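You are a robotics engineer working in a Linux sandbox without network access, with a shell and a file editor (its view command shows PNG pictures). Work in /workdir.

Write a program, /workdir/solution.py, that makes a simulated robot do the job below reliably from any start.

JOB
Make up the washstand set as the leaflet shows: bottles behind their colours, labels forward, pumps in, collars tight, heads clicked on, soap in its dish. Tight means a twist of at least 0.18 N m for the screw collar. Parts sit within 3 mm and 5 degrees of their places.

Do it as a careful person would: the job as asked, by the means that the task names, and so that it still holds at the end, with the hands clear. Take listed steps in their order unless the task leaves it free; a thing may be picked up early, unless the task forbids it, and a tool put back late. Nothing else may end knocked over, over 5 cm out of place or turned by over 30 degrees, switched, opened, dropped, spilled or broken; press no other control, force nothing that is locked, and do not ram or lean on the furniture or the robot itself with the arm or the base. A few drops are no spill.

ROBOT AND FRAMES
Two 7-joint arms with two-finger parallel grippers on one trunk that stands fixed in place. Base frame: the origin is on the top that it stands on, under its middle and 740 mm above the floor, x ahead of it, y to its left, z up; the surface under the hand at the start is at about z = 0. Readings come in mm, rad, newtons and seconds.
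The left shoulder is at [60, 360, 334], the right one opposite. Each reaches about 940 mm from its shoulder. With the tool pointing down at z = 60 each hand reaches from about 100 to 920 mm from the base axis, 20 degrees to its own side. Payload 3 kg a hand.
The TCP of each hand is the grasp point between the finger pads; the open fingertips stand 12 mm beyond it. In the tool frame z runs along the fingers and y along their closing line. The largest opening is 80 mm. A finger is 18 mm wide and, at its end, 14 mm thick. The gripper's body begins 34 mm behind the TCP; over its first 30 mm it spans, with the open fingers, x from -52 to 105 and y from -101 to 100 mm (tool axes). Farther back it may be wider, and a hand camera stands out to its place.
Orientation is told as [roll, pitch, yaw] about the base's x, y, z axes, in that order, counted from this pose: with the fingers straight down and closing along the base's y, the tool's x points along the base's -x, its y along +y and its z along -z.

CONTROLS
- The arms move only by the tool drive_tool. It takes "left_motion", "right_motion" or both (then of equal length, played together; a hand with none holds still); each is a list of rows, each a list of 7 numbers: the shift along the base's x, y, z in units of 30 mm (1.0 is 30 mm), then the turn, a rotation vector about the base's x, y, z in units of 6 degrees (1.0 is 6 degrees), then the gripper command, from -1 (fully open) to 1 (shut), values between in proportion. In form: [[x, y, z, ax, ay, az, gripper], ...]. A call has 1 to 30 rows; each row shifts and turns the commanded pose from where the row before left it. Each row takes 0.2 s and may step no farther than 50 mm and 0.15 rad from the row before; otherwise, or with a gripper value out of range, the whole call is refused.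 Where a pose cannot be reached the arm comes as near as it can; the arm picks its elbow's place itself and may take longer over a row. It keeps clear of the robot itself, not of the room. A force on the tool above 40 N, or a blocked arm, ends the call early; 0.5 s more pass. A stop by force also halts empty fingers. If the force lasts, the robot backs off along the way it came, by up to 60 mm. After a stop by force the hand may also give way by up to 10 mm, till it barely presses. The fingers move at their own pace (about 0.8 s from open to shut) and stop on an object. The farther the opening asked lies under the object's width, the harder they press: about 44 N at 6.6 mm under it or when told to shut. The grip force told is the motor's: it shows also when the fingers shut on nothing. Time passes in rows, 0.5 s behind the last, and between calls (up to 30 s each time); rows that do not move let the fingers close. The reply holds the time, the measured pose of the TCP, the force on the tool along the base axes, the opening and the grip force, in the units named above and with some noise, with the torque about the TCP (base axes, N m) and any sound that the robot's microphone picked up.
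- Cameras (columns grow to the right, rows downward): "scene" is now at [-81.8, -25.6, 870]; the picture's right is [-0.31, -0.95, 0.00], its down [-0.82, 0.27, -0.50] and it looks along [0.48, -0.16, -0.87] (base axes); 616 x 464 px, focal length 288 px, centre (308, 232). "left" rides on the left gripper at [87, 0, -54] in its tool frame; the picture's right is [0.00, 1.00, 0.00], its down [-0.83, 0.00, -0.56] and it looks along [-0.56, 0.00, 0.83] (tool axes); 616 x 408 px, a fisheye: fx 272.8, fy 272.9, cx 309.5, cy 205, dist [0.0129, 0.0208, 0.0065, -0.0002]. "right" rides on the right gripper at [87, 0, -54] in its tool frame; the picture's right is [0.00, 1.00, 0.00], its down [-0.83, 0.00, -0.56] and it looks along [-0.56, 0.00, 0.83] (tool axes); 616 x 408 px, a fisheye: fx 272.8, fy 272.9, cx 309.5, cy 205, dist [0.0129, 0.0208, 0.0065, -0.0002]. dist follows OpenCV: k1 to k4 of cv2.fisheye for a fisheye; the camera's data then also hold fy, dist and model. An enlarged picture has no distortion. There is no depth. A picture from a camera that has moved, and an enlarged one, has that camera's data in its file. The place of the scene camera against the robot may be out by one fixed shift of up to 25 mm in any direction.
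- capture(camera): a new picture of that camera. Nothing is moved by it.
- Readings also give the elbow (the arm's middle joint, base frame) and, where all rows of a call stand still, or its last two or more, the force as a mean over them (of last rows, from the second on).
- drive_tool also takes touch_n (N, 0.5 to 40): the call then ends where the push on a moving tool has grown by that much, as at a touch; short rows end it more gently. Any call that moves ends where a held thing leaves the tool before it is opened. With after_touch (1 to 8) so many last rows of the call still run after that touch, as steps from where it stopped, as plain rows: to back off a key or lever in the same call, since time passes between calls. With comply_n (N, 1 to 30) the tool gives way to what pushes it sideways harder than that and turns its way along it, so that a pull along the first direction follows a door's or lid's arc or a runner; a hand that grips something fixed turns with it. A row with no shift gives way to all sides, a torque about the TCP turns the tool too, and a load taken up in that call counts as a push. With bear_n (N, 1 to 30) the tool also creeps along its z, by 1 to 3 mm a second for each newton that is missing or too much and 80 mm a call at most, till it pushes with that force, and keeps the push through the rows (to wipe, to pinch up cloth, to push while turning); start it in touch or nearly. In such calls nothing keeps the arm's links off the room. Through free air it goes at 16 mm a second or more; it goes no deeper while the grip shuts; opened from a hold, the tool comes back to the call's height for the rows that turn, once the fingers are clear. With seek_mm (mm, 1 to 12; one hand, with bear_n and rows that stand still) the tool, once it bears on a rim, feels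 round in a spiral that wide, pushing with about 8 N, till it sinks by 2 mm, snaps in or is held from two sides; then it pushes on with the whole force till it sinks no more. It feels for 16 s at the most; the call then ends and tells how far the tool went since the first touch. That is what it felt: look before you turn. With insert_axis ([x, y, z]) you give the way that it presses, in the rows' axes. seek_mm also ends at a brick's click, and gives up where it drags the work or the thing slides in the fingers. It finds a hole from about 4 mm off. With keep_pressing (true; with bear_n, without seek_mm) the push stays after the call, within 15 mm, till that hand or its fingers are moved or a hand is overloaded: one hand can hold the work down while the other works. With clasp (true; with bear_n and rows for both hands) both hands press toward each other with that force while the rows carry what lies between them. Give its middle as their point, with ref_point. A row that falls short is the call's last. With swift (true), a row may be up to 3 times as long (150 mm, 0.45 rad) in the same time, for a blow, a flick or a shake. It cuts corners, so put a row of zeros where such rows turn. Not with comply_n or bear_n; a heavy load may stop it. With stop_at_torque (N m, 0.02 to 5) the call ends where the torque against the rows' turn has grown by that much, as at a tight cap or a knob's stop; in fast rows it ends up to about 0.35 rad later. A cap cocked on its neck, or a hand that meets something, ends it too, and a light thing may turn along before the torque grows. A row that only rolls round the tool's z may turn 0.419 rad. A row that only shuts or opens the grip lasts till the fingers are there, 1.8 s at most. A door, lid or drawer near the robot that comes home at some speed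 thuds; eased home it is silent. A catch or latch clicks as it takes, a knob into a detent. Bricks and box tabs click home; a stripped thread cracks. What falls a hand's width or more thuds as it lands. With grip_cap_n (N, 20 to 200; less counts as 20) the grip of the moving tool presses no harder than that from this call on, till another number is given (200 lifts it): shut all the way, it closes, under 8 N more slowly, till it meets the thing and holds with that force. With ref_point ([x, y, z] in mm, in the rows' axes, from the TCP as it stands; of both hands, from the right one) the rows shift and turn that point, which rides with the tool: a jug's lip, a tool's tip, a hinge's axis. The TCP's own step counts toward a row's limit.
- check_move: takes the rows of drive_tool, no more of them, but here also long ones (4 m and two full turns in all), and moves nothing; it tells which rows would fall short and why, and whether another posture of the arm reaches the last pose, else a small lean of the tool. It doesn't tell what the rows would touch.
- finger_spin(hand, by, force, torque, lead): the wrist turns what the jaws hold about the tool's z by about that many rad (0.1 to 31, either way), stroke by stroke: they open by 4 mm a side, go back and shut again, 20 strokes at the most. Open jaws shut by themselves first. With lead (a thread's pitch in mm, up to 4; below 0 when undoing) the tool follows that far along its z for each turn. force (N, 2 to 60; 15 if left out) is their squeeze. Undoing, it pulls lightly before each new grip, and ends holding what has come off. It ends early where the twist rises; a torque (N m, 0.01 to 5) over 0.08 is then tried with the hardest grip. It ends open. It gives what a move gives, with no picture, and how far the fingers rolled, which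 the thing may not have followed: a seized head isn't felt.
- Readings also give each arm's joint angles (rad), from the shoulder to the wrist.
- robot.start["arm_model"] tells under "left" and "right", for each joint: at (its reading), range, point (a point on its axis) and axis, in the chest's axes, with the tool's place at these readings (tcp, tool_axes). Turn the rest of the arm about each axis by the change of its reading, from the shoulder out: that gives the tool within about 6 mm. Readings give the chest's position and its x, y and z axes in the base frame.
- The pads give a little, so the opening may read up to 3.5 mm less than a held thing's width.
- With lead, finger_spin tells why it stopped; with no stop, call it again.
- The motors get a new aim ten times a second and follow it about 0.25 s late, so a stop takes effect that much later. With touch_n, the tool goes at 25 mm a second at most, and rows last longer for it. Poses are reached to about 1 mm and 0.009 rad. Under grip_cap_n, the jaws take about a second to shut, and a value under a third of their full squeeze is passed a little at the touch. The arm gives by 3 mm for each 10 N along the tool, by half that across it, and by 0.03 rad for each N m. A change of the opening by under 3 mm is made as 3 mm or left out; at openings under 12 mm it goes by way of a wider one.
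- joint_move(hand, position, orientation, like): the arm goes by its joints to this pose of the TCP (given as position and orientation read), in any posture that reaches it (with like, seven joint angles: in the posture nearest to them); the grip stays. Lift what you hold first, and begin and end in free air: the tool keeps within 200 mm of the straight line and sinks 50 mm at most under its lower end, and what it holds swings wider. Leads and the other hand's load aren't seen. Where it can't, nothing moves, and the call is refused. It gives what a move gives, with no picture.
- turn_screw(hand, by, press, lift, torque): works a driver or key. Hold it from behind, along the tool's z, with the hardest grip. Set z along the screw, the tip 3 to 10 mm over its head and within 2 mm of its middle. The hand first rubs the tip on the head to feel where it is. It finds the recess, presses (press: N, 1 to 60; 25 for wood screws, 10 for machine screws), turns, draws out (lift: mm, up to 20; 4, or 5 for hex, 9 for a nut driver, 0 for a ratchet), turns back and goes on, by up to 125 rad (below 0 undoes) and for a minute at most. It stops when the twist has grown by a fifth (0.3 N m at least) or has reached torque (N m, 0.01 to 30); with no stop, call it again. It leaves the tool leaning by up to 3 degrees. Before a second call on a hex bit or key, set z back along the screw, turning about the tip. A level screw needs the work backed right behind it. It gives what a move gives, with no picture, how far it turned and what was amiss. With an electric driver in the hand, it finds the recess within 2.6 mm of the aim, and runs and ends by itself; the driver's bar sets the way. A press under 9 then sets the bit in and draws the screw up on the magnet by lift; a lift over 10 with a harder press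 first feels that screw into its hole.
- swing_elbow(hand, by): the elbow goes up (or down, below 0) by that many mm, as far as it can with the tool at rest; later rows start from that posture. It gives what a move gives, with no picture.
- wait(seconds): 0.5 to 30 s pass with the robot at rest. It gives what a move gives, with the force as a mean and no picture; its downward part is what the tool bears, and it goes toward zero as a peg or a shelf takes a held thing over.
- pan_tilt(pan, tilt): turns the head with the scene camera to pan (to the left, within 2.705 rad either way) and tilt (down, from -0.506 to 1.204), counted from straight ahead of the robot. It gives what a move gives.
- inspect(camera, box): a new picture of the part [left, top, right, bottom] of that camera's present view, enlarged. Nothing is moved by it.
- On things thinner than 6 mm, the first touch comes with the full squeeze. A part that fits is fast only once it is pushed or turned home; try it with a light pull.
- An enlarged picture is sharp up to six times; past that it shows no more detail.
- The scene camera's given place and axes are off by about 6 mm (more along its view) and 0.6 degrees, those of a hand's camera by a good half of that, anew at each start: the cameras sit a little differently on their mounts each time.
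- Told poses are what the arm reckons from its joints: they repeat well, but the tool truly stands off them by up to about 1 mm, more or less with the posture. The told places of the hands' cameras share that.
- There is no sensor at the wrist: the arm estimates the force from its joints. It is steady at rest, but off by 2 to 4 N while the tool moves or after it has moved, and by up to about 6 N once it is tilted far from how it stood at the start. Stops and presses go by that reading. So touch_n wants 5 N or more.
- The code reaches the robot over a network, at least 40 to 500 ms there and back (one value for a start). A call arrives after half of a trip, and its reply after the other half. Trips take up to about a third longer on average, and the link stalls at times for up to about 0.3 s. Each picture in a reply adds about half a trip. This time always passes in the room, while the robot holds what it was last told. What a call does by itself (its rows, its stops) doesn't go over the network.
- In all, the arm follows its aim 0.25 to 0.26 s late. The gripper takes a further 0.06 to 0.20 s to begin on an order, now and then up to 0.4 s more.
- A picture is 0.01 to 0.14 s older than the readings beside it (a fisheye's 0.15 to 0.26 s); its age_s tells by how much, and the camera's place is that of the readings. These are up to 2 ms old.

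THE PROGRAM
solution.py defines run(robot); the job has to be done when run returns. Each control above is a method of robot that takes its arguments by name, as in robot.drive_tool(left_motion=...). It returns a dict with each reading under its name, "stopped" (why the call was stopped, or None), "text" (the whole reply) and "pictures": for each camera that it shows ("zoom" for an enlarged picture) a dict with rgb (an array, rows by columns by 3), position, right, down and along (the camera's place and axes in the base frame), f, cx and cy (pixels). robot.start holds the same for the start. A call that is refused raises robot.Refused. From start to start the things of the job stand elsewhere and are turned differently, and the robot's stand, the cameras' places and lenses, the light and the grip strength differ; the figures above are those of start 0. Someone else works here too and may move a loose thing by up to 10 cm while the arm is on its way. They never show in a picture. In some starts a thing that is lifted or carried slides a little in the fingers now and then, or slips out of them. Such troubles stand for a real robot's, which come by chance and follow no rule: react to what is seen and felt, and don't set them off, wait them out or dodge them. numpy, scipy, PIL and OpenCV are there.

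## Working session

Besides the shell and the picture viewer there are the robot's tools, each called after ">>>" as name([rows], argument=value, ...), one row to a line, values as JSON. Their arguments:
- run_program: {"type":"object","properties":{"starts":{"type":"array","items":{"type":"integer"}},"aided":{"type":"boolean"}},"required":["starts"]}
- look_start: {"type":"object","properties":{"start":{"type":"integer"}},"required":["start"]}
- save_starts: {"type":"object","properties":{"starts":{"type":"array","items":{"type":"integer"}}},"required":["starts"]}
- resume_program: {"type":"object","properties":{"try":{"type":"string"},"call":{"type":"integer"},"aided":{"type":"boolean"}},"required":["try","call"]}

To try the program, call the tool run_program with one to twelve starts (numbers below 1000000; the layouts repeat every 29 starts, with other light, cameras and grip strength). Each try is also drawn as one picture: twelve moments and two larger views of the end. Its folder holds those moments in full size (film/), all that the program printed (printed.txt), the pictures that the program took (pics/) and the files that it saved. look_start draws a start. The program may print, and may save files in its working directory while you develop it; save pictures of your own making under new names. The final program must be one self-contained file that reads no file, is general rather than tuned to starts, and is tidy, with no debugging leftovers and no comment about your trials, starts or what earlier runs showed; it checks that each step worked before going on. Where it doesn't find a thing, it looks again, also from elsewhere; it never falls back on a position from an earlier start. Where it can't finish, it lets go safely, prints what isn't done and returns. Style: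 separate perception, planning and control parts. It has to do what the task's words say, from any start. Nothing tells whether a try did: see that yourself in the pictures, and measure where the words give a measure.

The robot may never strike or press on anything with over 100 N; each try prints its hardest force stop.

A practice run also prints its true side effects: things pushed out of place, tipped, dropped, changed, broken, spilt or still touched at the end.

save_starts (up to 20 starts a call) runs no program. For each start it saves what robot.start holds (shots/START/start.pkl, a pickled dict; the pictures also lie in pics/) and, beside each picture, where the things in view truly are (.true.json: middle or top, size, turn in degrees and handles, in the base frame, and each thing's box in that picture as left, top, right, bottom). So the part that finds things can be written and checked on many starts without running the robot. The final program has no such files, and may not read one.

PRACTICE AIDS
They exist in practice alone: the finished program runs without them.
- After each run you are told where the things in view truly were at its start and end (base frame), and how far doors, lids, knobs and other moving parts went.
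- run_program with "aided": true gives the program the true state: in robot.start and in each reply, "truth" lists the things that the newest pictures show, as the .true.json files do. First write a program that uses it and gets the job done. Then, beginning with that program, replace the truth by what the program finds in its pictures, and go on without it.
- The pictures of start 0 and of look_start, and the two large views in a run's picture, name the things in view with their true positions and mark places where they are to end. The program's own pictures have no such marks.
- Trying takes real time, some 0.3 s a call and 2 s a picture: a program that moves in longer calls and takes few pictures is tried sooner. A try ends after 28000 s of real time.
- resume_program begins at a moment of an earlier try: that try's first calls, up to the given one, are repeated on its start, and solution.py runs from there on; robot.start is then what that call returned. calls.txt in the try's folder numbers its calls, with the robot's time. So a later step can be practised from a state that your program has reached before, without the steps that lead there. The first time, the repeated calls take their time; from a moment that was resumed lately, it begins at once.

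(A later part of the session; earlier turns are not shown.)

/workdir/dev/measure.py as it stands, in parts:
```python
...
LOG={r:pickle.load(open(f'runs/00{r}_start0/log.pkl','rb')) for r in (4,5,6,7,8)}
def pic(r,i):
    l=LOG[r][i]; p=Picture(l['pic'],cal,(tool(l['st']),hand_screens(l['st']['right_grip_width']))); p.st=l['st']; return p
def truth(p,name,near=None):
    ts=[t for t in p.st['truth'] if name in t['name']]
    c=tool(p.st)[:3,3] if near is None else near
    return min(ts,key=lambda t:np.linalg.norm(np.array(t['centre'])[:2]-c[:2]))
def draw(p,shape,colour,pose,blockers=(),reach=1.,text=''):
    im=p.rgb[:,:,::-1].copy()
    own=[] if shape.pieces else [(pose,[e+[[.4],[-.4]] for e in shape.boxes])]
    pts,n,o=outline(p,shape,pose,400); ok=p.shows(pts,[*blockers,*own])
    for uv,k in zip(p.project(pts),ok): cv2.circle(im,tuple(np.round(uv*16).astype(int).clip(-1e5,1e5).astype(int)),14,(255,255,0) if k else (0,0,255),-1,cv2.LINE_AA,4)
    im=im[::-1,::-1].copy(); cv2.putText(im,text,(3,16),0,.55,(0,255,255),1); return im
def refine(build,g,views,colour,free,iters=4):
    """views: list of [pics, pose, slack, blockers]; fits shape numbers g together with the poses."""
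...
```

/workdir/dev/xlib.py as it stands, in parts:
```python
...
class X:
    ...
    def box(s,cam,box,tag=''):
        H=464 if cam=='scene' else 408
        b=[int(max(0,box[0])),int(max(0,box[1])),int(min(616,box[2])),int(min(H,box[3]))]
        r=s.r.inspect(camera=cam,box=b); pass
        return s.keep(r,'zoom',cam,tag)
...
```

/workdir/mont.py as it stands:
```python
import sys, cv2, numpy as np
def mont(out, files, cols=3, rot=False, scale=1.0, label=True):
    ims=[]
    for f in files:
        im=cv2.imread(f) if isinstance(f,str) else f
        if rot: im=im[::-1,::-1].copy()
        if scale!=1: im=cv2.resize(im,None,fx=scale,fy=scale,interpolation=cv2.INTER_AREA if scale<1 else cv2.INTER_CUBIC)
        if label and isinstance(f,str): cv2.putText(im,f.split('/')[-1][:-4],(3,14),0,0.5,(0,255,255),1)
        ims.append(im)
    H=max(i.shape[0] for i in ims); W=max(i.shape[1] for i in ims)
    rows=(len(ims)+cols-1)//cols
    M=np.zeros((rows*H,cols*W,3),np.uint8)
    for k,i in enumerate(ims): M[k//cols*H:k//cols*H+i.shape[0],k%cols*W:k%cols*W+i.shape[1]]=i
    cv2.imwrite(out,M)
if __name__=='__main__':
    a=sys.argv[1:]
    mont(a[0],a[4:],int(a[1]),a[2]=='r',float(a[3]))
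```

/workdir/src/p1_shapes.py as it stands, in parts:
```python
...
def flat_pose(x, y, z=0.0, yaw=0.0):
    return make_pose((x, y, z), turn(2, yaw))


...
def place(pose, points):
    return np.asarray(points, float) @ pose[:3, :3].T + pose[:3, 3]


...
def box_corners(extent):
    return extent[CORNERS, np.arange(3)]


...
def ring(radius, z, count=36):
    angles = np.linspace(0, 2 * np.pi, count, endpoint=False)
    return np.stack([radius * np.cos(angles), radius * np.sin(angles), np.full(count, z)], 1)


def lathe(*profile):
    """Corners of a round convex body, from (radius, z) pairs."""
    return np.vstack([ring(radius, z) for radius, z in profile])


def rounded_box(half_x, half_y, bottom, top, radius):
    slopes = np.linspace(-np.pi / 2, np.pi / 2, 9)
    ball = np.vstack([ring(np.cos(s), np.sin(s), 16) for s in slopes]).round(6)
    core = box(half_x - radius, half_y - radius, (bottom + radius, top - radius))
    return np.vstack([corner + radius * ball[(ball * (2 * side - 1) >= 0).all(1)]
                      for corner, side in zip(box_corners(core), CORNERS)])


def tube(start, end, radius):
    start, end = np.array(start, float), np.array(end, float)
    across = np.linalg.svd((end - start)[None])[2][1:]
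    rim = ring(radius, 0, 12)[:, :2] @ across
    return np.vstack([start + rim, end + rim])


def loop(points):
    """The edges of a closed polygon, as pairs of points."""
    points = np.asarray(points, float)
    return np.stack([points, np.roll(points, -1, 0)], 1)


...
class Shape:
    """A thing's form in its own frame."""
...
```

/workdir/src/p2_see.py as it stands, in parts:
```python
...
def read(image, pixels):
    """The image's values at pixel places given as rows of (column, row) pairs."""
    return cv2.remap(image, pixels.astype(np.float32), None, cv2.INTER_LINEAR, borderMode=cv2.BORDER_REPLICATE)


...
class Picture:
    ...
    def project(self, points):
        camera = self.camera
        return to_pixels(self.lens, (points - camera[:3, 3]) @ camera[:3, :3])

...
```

View /workdir/tmp/a.png

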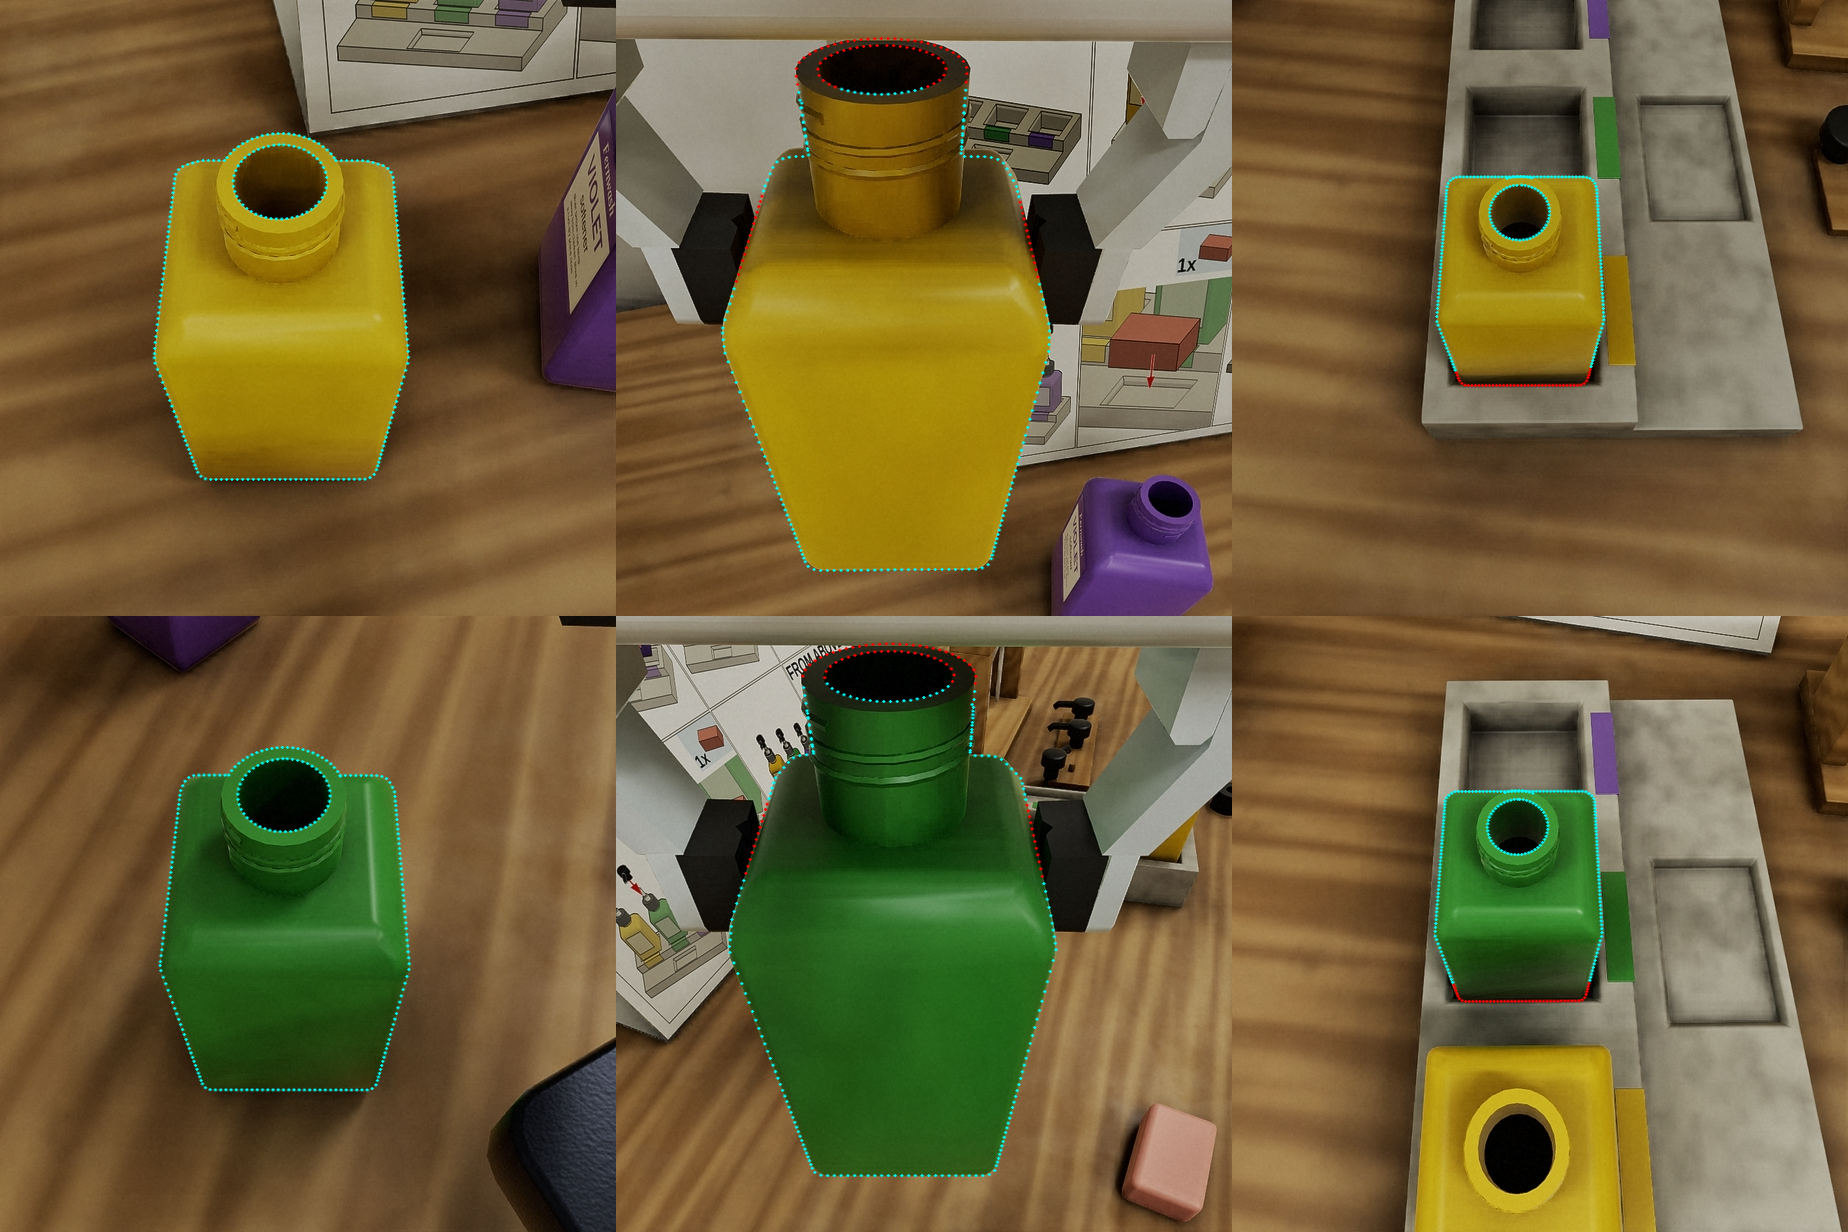

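```bash
cd /workdir; cat > dev/m_rest.py <<'E'
exec(open('dev/measure.py').read())
ims=[]
def ins(g):
    rf,tf,rb,zb,rs,zs,ch,r1,z1,z2,rt,z3=g
    return Shape([lathe((rf,0),(rf,tf)),lathe((rb,tf),(rb,zb-1),(rb-1,zb)),lathe((rs,zb),(rs,zs-1.5*ch),(rs-ch,zs)),lathe((r1,0),(r1,z1),(rt,z2)),lathe((rt,z2),(rt,z3))],[box(12,12,(0,34))])
g=[12,2,6.5,14,4,34,1,7,-35,-45,2.3,-105]; views=[]
for i in (12,16,20):
    for k in (0,1,3):
        p=pic(5,i+k); t=truth(p,'insert'); T=flat_pose(*t['centre'][:2],{0:124,3:125}.get(k,t['centre'][2]+35.5))
        bl=[] if k==1 else [(T,[box(60,60,(-200,-.5))])]
        views.append([[p],T,[5,5,.2,.01,.01,.001] if k!=1 else [5,5,2,.03,.03,.001],bl])
g=refine(ins,g,views,'pale',list(range(12)),3); ims+=[draw(v[0][0],ins(g),'pale',v[1],v[3]) for v in views[:3]]
def col(g):
    r,z1,rh,z2,r0=g
    return Shape([lathe((r0,0),(r,z1),(rh,z2))],[box(16,16,(0,18))],loop(ring(rh,z2)))
g=[16,17,7.5,18,16]; views=[]
for i in (1,9,16):
    for k in (0,1,2):
        p=pic(6,i+k); t=truth(p,'collar'); T=flat_pose(*t['centre'][:2],t['centre'][2]-9)
        views.append([[p],T,[5,5,.2,.003,.003,.001] if k==0 else [5,5,2,.03,.03,.001],[]])
g=refine(col,g,views,'black',list(range(5)),3); ims+=[draw(v[0][0],col(g),'black',v[1],v[3]) for v in views[:3]]
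def head(g):
    rn,z1,rc,z2,r3,z3,rs,zs,ys,yt,zt=g
    return Shape([lathe((rn,0),(rn,z1)),lathe((rc-.5,z1),(rc,z1+.5),(rc,z2),(r3,z3-.5),(5,z3)),tube((0,0,zs),(0,-ys,zs),rs),tube((0,-ys+1,zs+.5),(0,-yt,zt),rs-.3)],[box(13,13,(0,24))])
g=[7,11,13,21,11,24,3.3,18,30,34,12]; views=[]
for i in (8,15,22):
    for k in (0,1,2,6 if i==8 else 5):
        p=pic(8,i+k); t=truth(p,'pump head'); y=t['yaw']*DEG; T=flat_pose(t['centre'][0]-11.5*np.sin(y),t['centre'][1]+11.5*np.cos(y),t['centre'][2]-12,y)
        views.append([[p],T,[5,5,.2,.003,.003,.1] if k==0 else [5,5,2,.03,.03,.1],[]])
g=refine(head,g,views,'black',list(range(11)),3); ims+=[draw(v[0][0],head(g),'black',v[1],v[3]) for v in [views[k] for k in (0,4,8,9)]]
def soap(g): return Shape([rounded_box(g[0],g[1],0,g[2],g[3])],[box(31,20,(0,24))])
views=[]
for i in (29,30):
    p=pic(8,i); t=truth(p,'soap'); views.append([[p],flat_pose(*t['centre'][:2],t['centre'][2]-12,t['yaw']*DEG),[5,5,.2,.003,.003,.1] if i==29 else [5,5,2,.03,.03,.1],[]])
g=refine(soap,[31,20,24,5],views,'pink',[0,1,2,3],3); ims+=[draw(v[0][0],soap(g),'pink',v[1],v[3]) for v in views]
mont('tmp/a.png',ims,4,scale=.75)
E
time python3 dev/m_rest.py
```

```text
0 [  12.16    2.72    7.08   15.34    4.03   33.73    0.94    7.74  -34.6   -48.06    2.65 -105.19] 0.043 0.316
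1 [  12.15    2.72    7.06   15.52    4.     33.99    1.06    7.82  -34.    -47.65    2.67 -103.77] 0.05 0.265
2 [  12.16    2.67    7.03   15.57    3.97   33.72    0.76    7.82  -33.21  -46.69    2.63 -100.97] 0.048 0.15
[ 614.8  -294.52  124.13] 0.0 0.1
[ 617.06 -291.06  269.02] -0.0 1.7
[ 455.86 -189.84  125.02] 0.0 0.2
[ 656.29 -337.55  124.18] 0.0 0.1
[ 658.49 -334.73  268.17] -0.0 1.9
[ 403.88 -250.07  125.01] -0.0 0.2
[ 697.92 -380.62  124.13] 0.0 0.1
[ 699.95 -378.9   270.4 ] -0.0 1.5
[ 353.71 -310.93  125.03] 0.0 0.1
0 [15.96 18.42  7.77 18.35 15.82] 0.043 0.2
1 [15.97 18.44  7.77 18.37 15.79] 0.033 0.177
2 [15.93 18.5   7.78 18.39 15.77] 0.036 0.163
[ 402.02 -481.88    0.06] 0.0 0.4
[ 401.85 -481.85  201.08] 0.0 0.1
[ 456.47 -189.34  166.25] 0.0 0.2
[ 458.45 -515.8     0.08] -0.0 0.1
[ 457.4  -515.69  201.98] -0.0 0.3
[ 404.39 -251.34  166.88] -0.0 0.1
[ 487.37 -595.14    0.15] -0.0 0.4
[ 488.26 -595.76  202.68] -0.0 0.1
[ 354.72 -311.57  167.08] 0.0 0.1
0 [ 7.73 11.78 12.71 22.   12.37 23.22  3.25 17.75 31.04 33.82 12.62] 0.061 0.334
1 [ 7.86 11.71 12.71 22.02 12.43 23.1   3.24 17.79 30.7  34.44 13.57] 0.045 0.248
2 [ 7.84 11.77 12.74 21.96 12.42 23.16  3.24 17.81 30.72 34.41 13.71] 0.044 0.184
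[ 620.87 -455.13    7.9 ] 137.8 0.0
[ 620.9  -455.5   210.52] 138.1 0.5
[ 456.67 -188.86  165.96] 50.3 0.6
[ 457.37 -189.54  150.65] 50.6 3.5
[ 574.49 -413.62    7.9 ] 137.8 0.1
[ 574.81 -414.4   210.61] 138.0 0.7
[ 403.21 -249.88  166.84] 50.2 0.7
[ 404.44 -249.67  119.45] 50.4 1.2
[ 530.29 -345.08    7.86] 23.8 0.9
[ 530.03 -345.11  210.19] 23.5 3.2
[ 354.11 -313.23  166.14] 49.1 3.4
[ 354.93 -313.27  151.16] 49.4 0.8
0 [31.12 20.17 23.54  5.28] 0.023 0.072
1 [31.12 20.17 23.51  5.27] 0.02 0.071
2 [31.07 20.1  23.65  5.16] 0.042 0.1
[ 114.74 -130.53   -0.04] 126.5 0.0
[ 113.68 -130.56  100.85] 126.5 0.3
real	0m23.290s
user	0m29.325s
sys	0m0.284s
```

View /workdir/tmp/a.png

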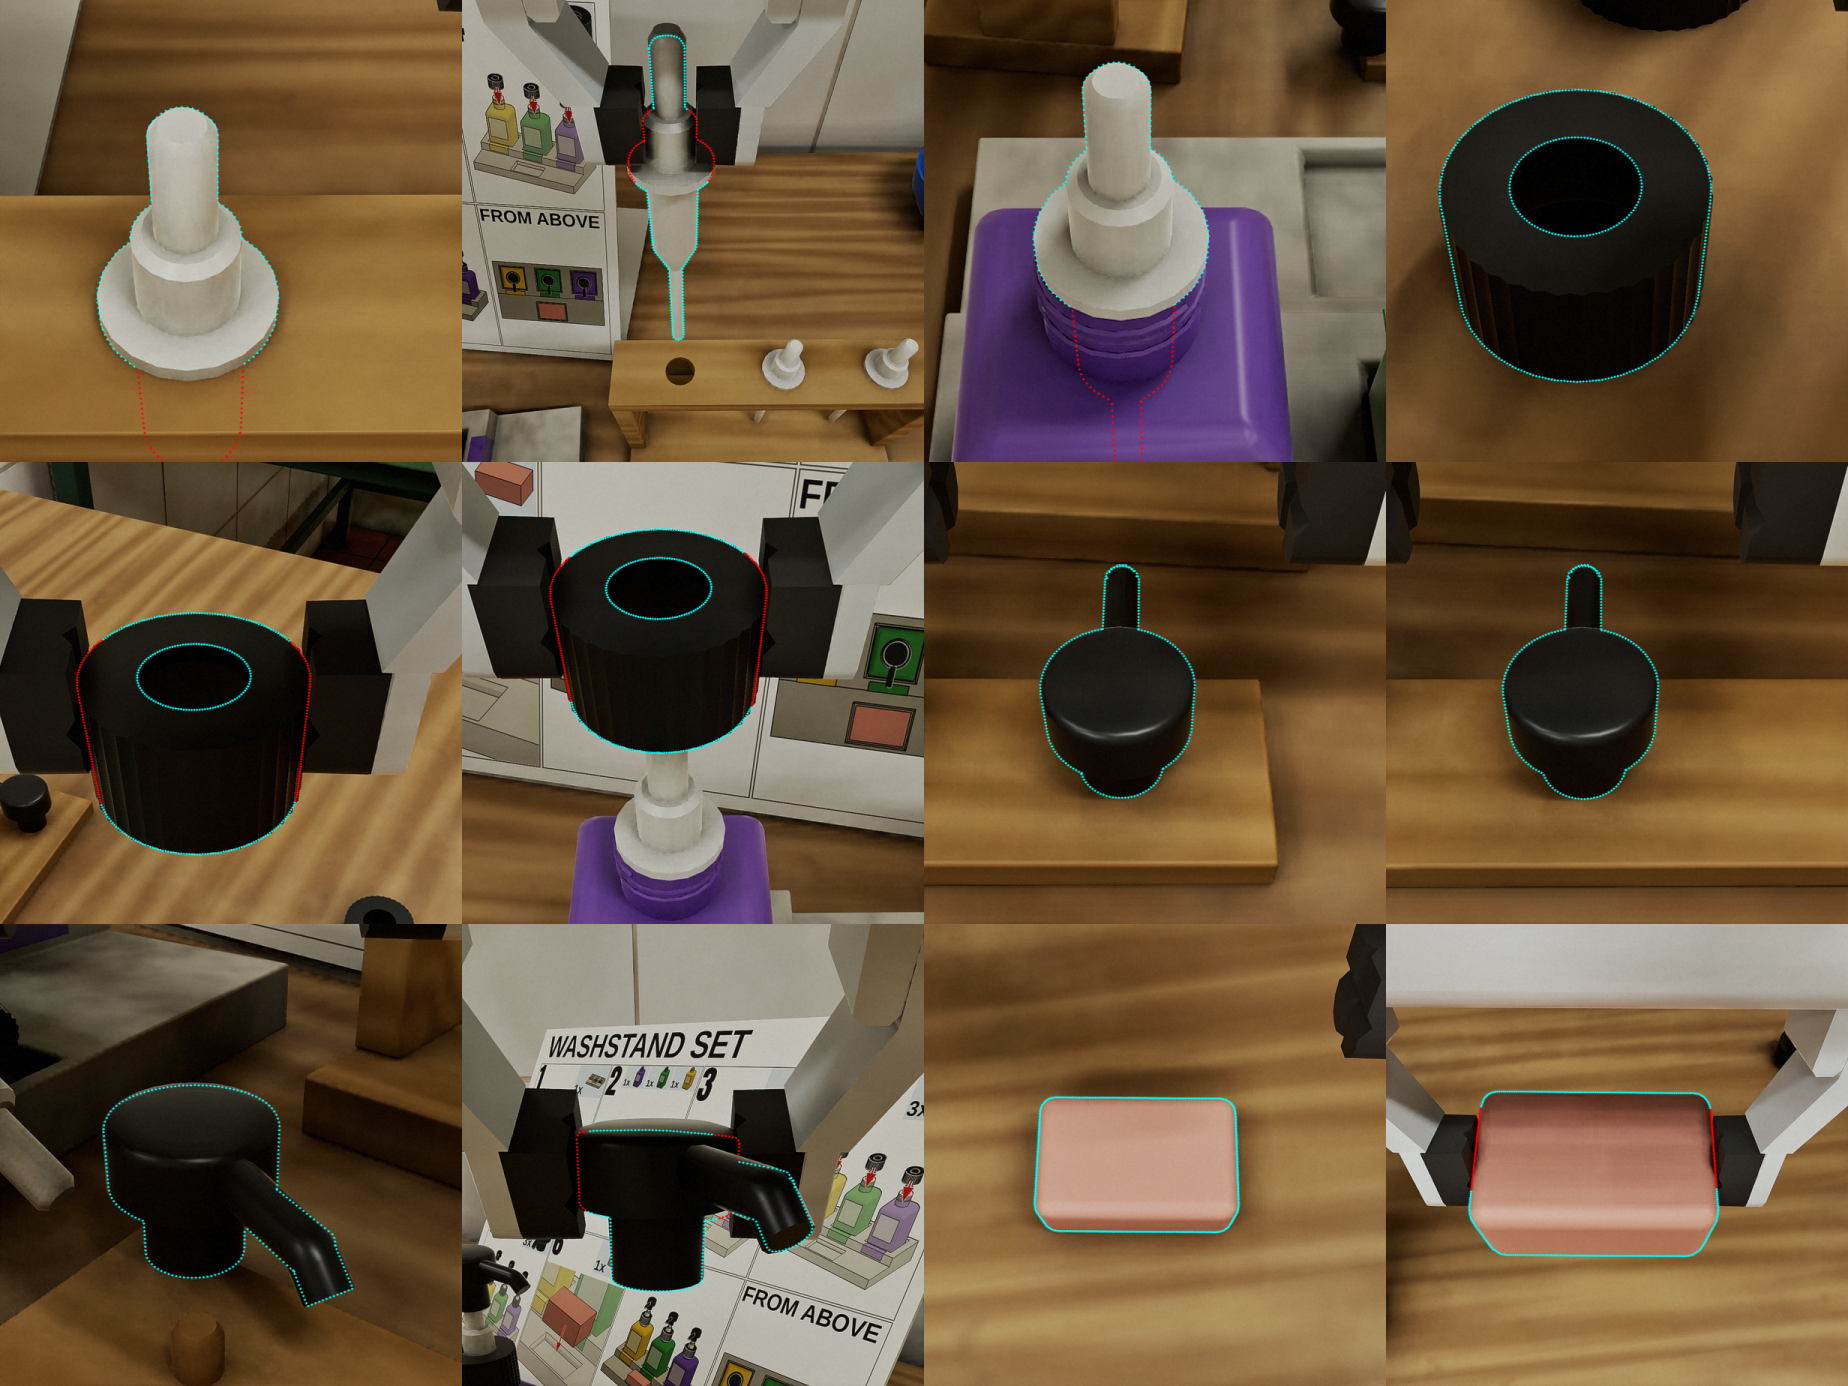

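```bash
cd /workdir; for n in 169 228 243 273 310; do sed -n "$((n-1)),${n}p" runs/008_start0/calls.txt | tr '\n' ' '; echo; done; grep -n "joint_move" dev/x*.py | cut -c1-220; cat > dev/m_mast.py <<'E'
exec(open('dev/measure.py').read())
for l in LOG[4][:8]: print(np.degrees(l['st']['right_orientation']).round(),l['st']['right_joint angles'])
for l in LOG[5][::2]: print(l['tag'],np.degrees(l['st']['right_orientation']).round(),l['st']['right_position'],l['st']['right_joint angles'])
def wire(p,T,boxes,im=None,col=(0,255,255)):
    im=p.rgb[:,:,::-1].copy() if im is None else im
    for b in boxes:
        c=place(T,box_corners(b))
        for i in range(8):
            for j in range(i):
                if bin(i^j).count('1')==1:
                    uv=p.project(np.linspace(c[i],c[j],12)); cv2.polylines(im,[np.round(uv*16).clip(-1e5,1e5).astype(np.int32)],False,col,1,cv2.LINE_AA,4)
    return im
MAST=[box(42,42,(0,75)),box((-75,72),28,(75,100)),box((-25,25),15,(100,300)),box((-50,5),15,(300,500))]
ims=[wire(pic(4,i),np.eye(4),MAST)[::-1,::-1] for i in (19,20,21)]
ims=[cv2.resize(i,None,fx=1.5,fy=1.5) for i in ims[:2]]+ims[2:]
ST=[box(100,40,(0,12)),box(100,17,(112,124))]
LF=[box(210,96,(0,1)),box(210,1,(264,265))]
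p=pic(4,9); im=wire(p,flat_pose(656,-338,0,-46*DEG),ST); im=wire(p,flat_pose(560,8,0,-51*DEG),LF,im); im=wire(p,flat_pose(575,-414,0,-42*DEG),[box(90,22,(0,8))],im); ims.append(cv2.resize(im[::-1,::-1][200:],None,fx=1.5,fy=1.5))
mont('tmp/a.png',ims,2)
E
python3 dev/m_mast.py; python3 - <<'E'
import json
for s in (0,3):
  for c in ('scene','right'):
    j=json.load(open(f'/workdir/shots/{s}/pics/000_{c}.true.json')); j=j if isinstance(j,list) else j.get('things',j)
    for t in j:
        if any(k in t['name'] for k in('board','stand','leaflet')): print(t)
E
```

```text
168 398.5 s capture 169 403.9 s joint_move 
227 464.9 s drive_tool 228 466.4 s joint_move 
242 544.1 s drive_tool 243 545.5 s joint_move 
272 576.8 s capture 273 578.4 s joint_move 
309 647.8 s drive_tool 310 652.5 s joint_move 
dev/x5.py:12:        r=x.upd(robot.joint_move(hand=H,position=[P[0],P[1],230],orientation=[0,0,np.radians(yaw)],like=[0.3,-0.3,0,2.5,0,0.9,0.3-np.radians(yaw)])); x.show(H,r,'jm'); print(r['right_joint angles'])
dev/x6.py:12:        r=x.upd(robot.joint_move(hand=H,position=[P[0],P[1],z],orientation=[0,np.radians(tilt),np.radians(yaw)],like=[0.,-0.2,0,2.5,0,0.9,-np.radians(yaw)])); x.show(H,r,'jm'); print(r['right_joint angles'])
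[   0.   15. -130.] [-0.365, -0.396, 0.672, 2.777, 0.742, 0.579, 1.957]
[  0.   0. -85.] [-0.314, -0.339, 0.778, 2.676, 0.356, 0.744, 1.653]
[  0.  20. -40.] [-0.272, -0.176, 0.412, 2.595, 0.391, 0.99, 0.56]
[-0. -0.  5.] [-0.072, -0.649, 0.417, 2.978, 0.346, 0.794, -0.063]
[ 0. 15. 50.] [-0.124, -0.293, 0.377, 2.655, -0.063, 0.974, -0.604]
[-0. 10. 95.] [-0.037, -0.347, 0.202, 2.74, -0.154, 0.757, -1.389]
[ 0. -5. 50.] [-0.183, -0.881, 0.044, 2.993, 0.131, 0.991, -1.096]
[-0. 30. -0.] [-0.267, 0.161, 0.445, 2.306, 0.026, 1.204, 0.176]
bottle [ 0.  0. 28.] [255.3, 68.0, 169.9] [0.155, 0.08, 0.977, 2.492, -0.119, 0.609, 0.74]
overpocket [ 0.  0. 50.] [353.0, -311.8, 135.0] [-0.223, -0.351, 0.513, 3.032, 0.396, 0.452, -0.972]
bottle [ -0.   0. -28.] [139.3, 29.6, 171.0] [0.091, -0.567, 1.381, 2.667, 0.84, 0.792, 1.258]
overpocket [ 0.  0. 50.] [404.3, -250.9, 135.3] [1.611, -0.785, -1.508, 2.749, -1.154, 0.88, 0.222]
bottle [  -0.   -0. -161.] [329.0, -16.5, 170.3] [2.423, -1.082, -1.524, 2.496, -1.223, 1.211, -1.749]
overpocket [ 0. -0. 50.] [455.4, -189.7, 134.8] [1.984, -0.679, -1.686, 2.548, -1.03, 0.812, 0.244]
insert [-0.  0. 44.] [614.1, -294.4, 190.1] [2.016, -0.805, -1.782, 2.107, -0.937, 1.07, -0.037]
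overmouth [  0.  -0. -40.] [455.7, -189.1, 255.5] [1.452, -0.466, -1.035, 2.531, -0.506, 0.925, 1.484]
insert [ 0.  0. 43.] [656.0, -338.7, 189.6] [2.072, -0.815, -1.881, 1.967, -0.902, 1.082, -0.161]
overmouth [ -0.   0. -40.] [403.5, -250.4, 255.3] [1.103, -0.66, -0.815, 2.73, -0.564, 0.984, 1.44]
insert [-0. -0. 44.] [697.6, -380.9, 190.8] [2.131, -0.869, -1.953, 1.803, -0.901, 1.127, -0.276]
overmouth [ -0.   0. -40.] [353.4, -311.9, 256.3] [0.798, -0.89, -0.688, 2.899, -0.59, 1.086, 1.321]
{'name': 'washstand set leaflet', 'centre': [560.0, 8.0, 133.0], 'size': [420.0, 193.0, 265.0], 'yaw': -51.0, 'tilt': 0, 'foot_top_z': [0.0, 265.0], 'box': [159, 134, 301, 270]}
{'name': 'peg board', 'centre': [575.0, -414.0, 8.0], 'size': [180.0, 44.0, 16.0], 'yaw': -42.0, 'tilt': 0, 'foot_top_z': [0.0, 16.0], 'box': [340, 162, 366, 199]}
{'name': 'washstand set leaflet', 'centre': [560.0, 8.0, 133.0], 'size': [420.0, 193.0, 265.0], 'yaw': -51.0, 'tilt': 0, 'foot_top_z': [0.0, 265.0], 'box': [450, 52, 629, 389]}
{'name': 'peg board', 'centre': [575.0, -414.0, 8.0], 'size': [180.0, 44.0, 16.0], 'yaw': -42.0, 'tilt': 0, 'foot_top_z': [0.0, 16.0], 'box': [317, 140, 422, 235]}
{'name': 'washstand set leaflet', 'centre': [527.0, 77.0, 133.0], 'size': [420.0, 193.0, 265.0], 'yaw': -48.0, 'tilt': 0, 'foot_top_z': [0.0, 265.0], 'box': [160, 151, 290, 265]}
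{'name': 'pump stand', 'centre': [578.0, -277.0, 62.0], 'size': [200.0, 80.0, 124.0], 'yaw': -32.0, 'tilt': 0, 'foot_top_z': [0.0, 124.0], 'box': [306, 144, 335, 203]}
{'name': 'washstand set leaflet', 'centre': [527.0, 77.0, 133.0], 'size': [420.0, 193.0, 265.0], 'yaw': -48.0, 'tilt': 0, 'foot_top_z': [0.0, 265.0], 'box': [463, 125, 636, 395]}
{'name': 'pump stand', 'centre': [578.0, -277.0, 62.0], 'size': [200.0, 80.0, 124.0], 'yaw': -32.0, 'tilt': 0, 'foot_top_z': [0.0, 124.0], 'box': [381, 197, 513, 330]}
```

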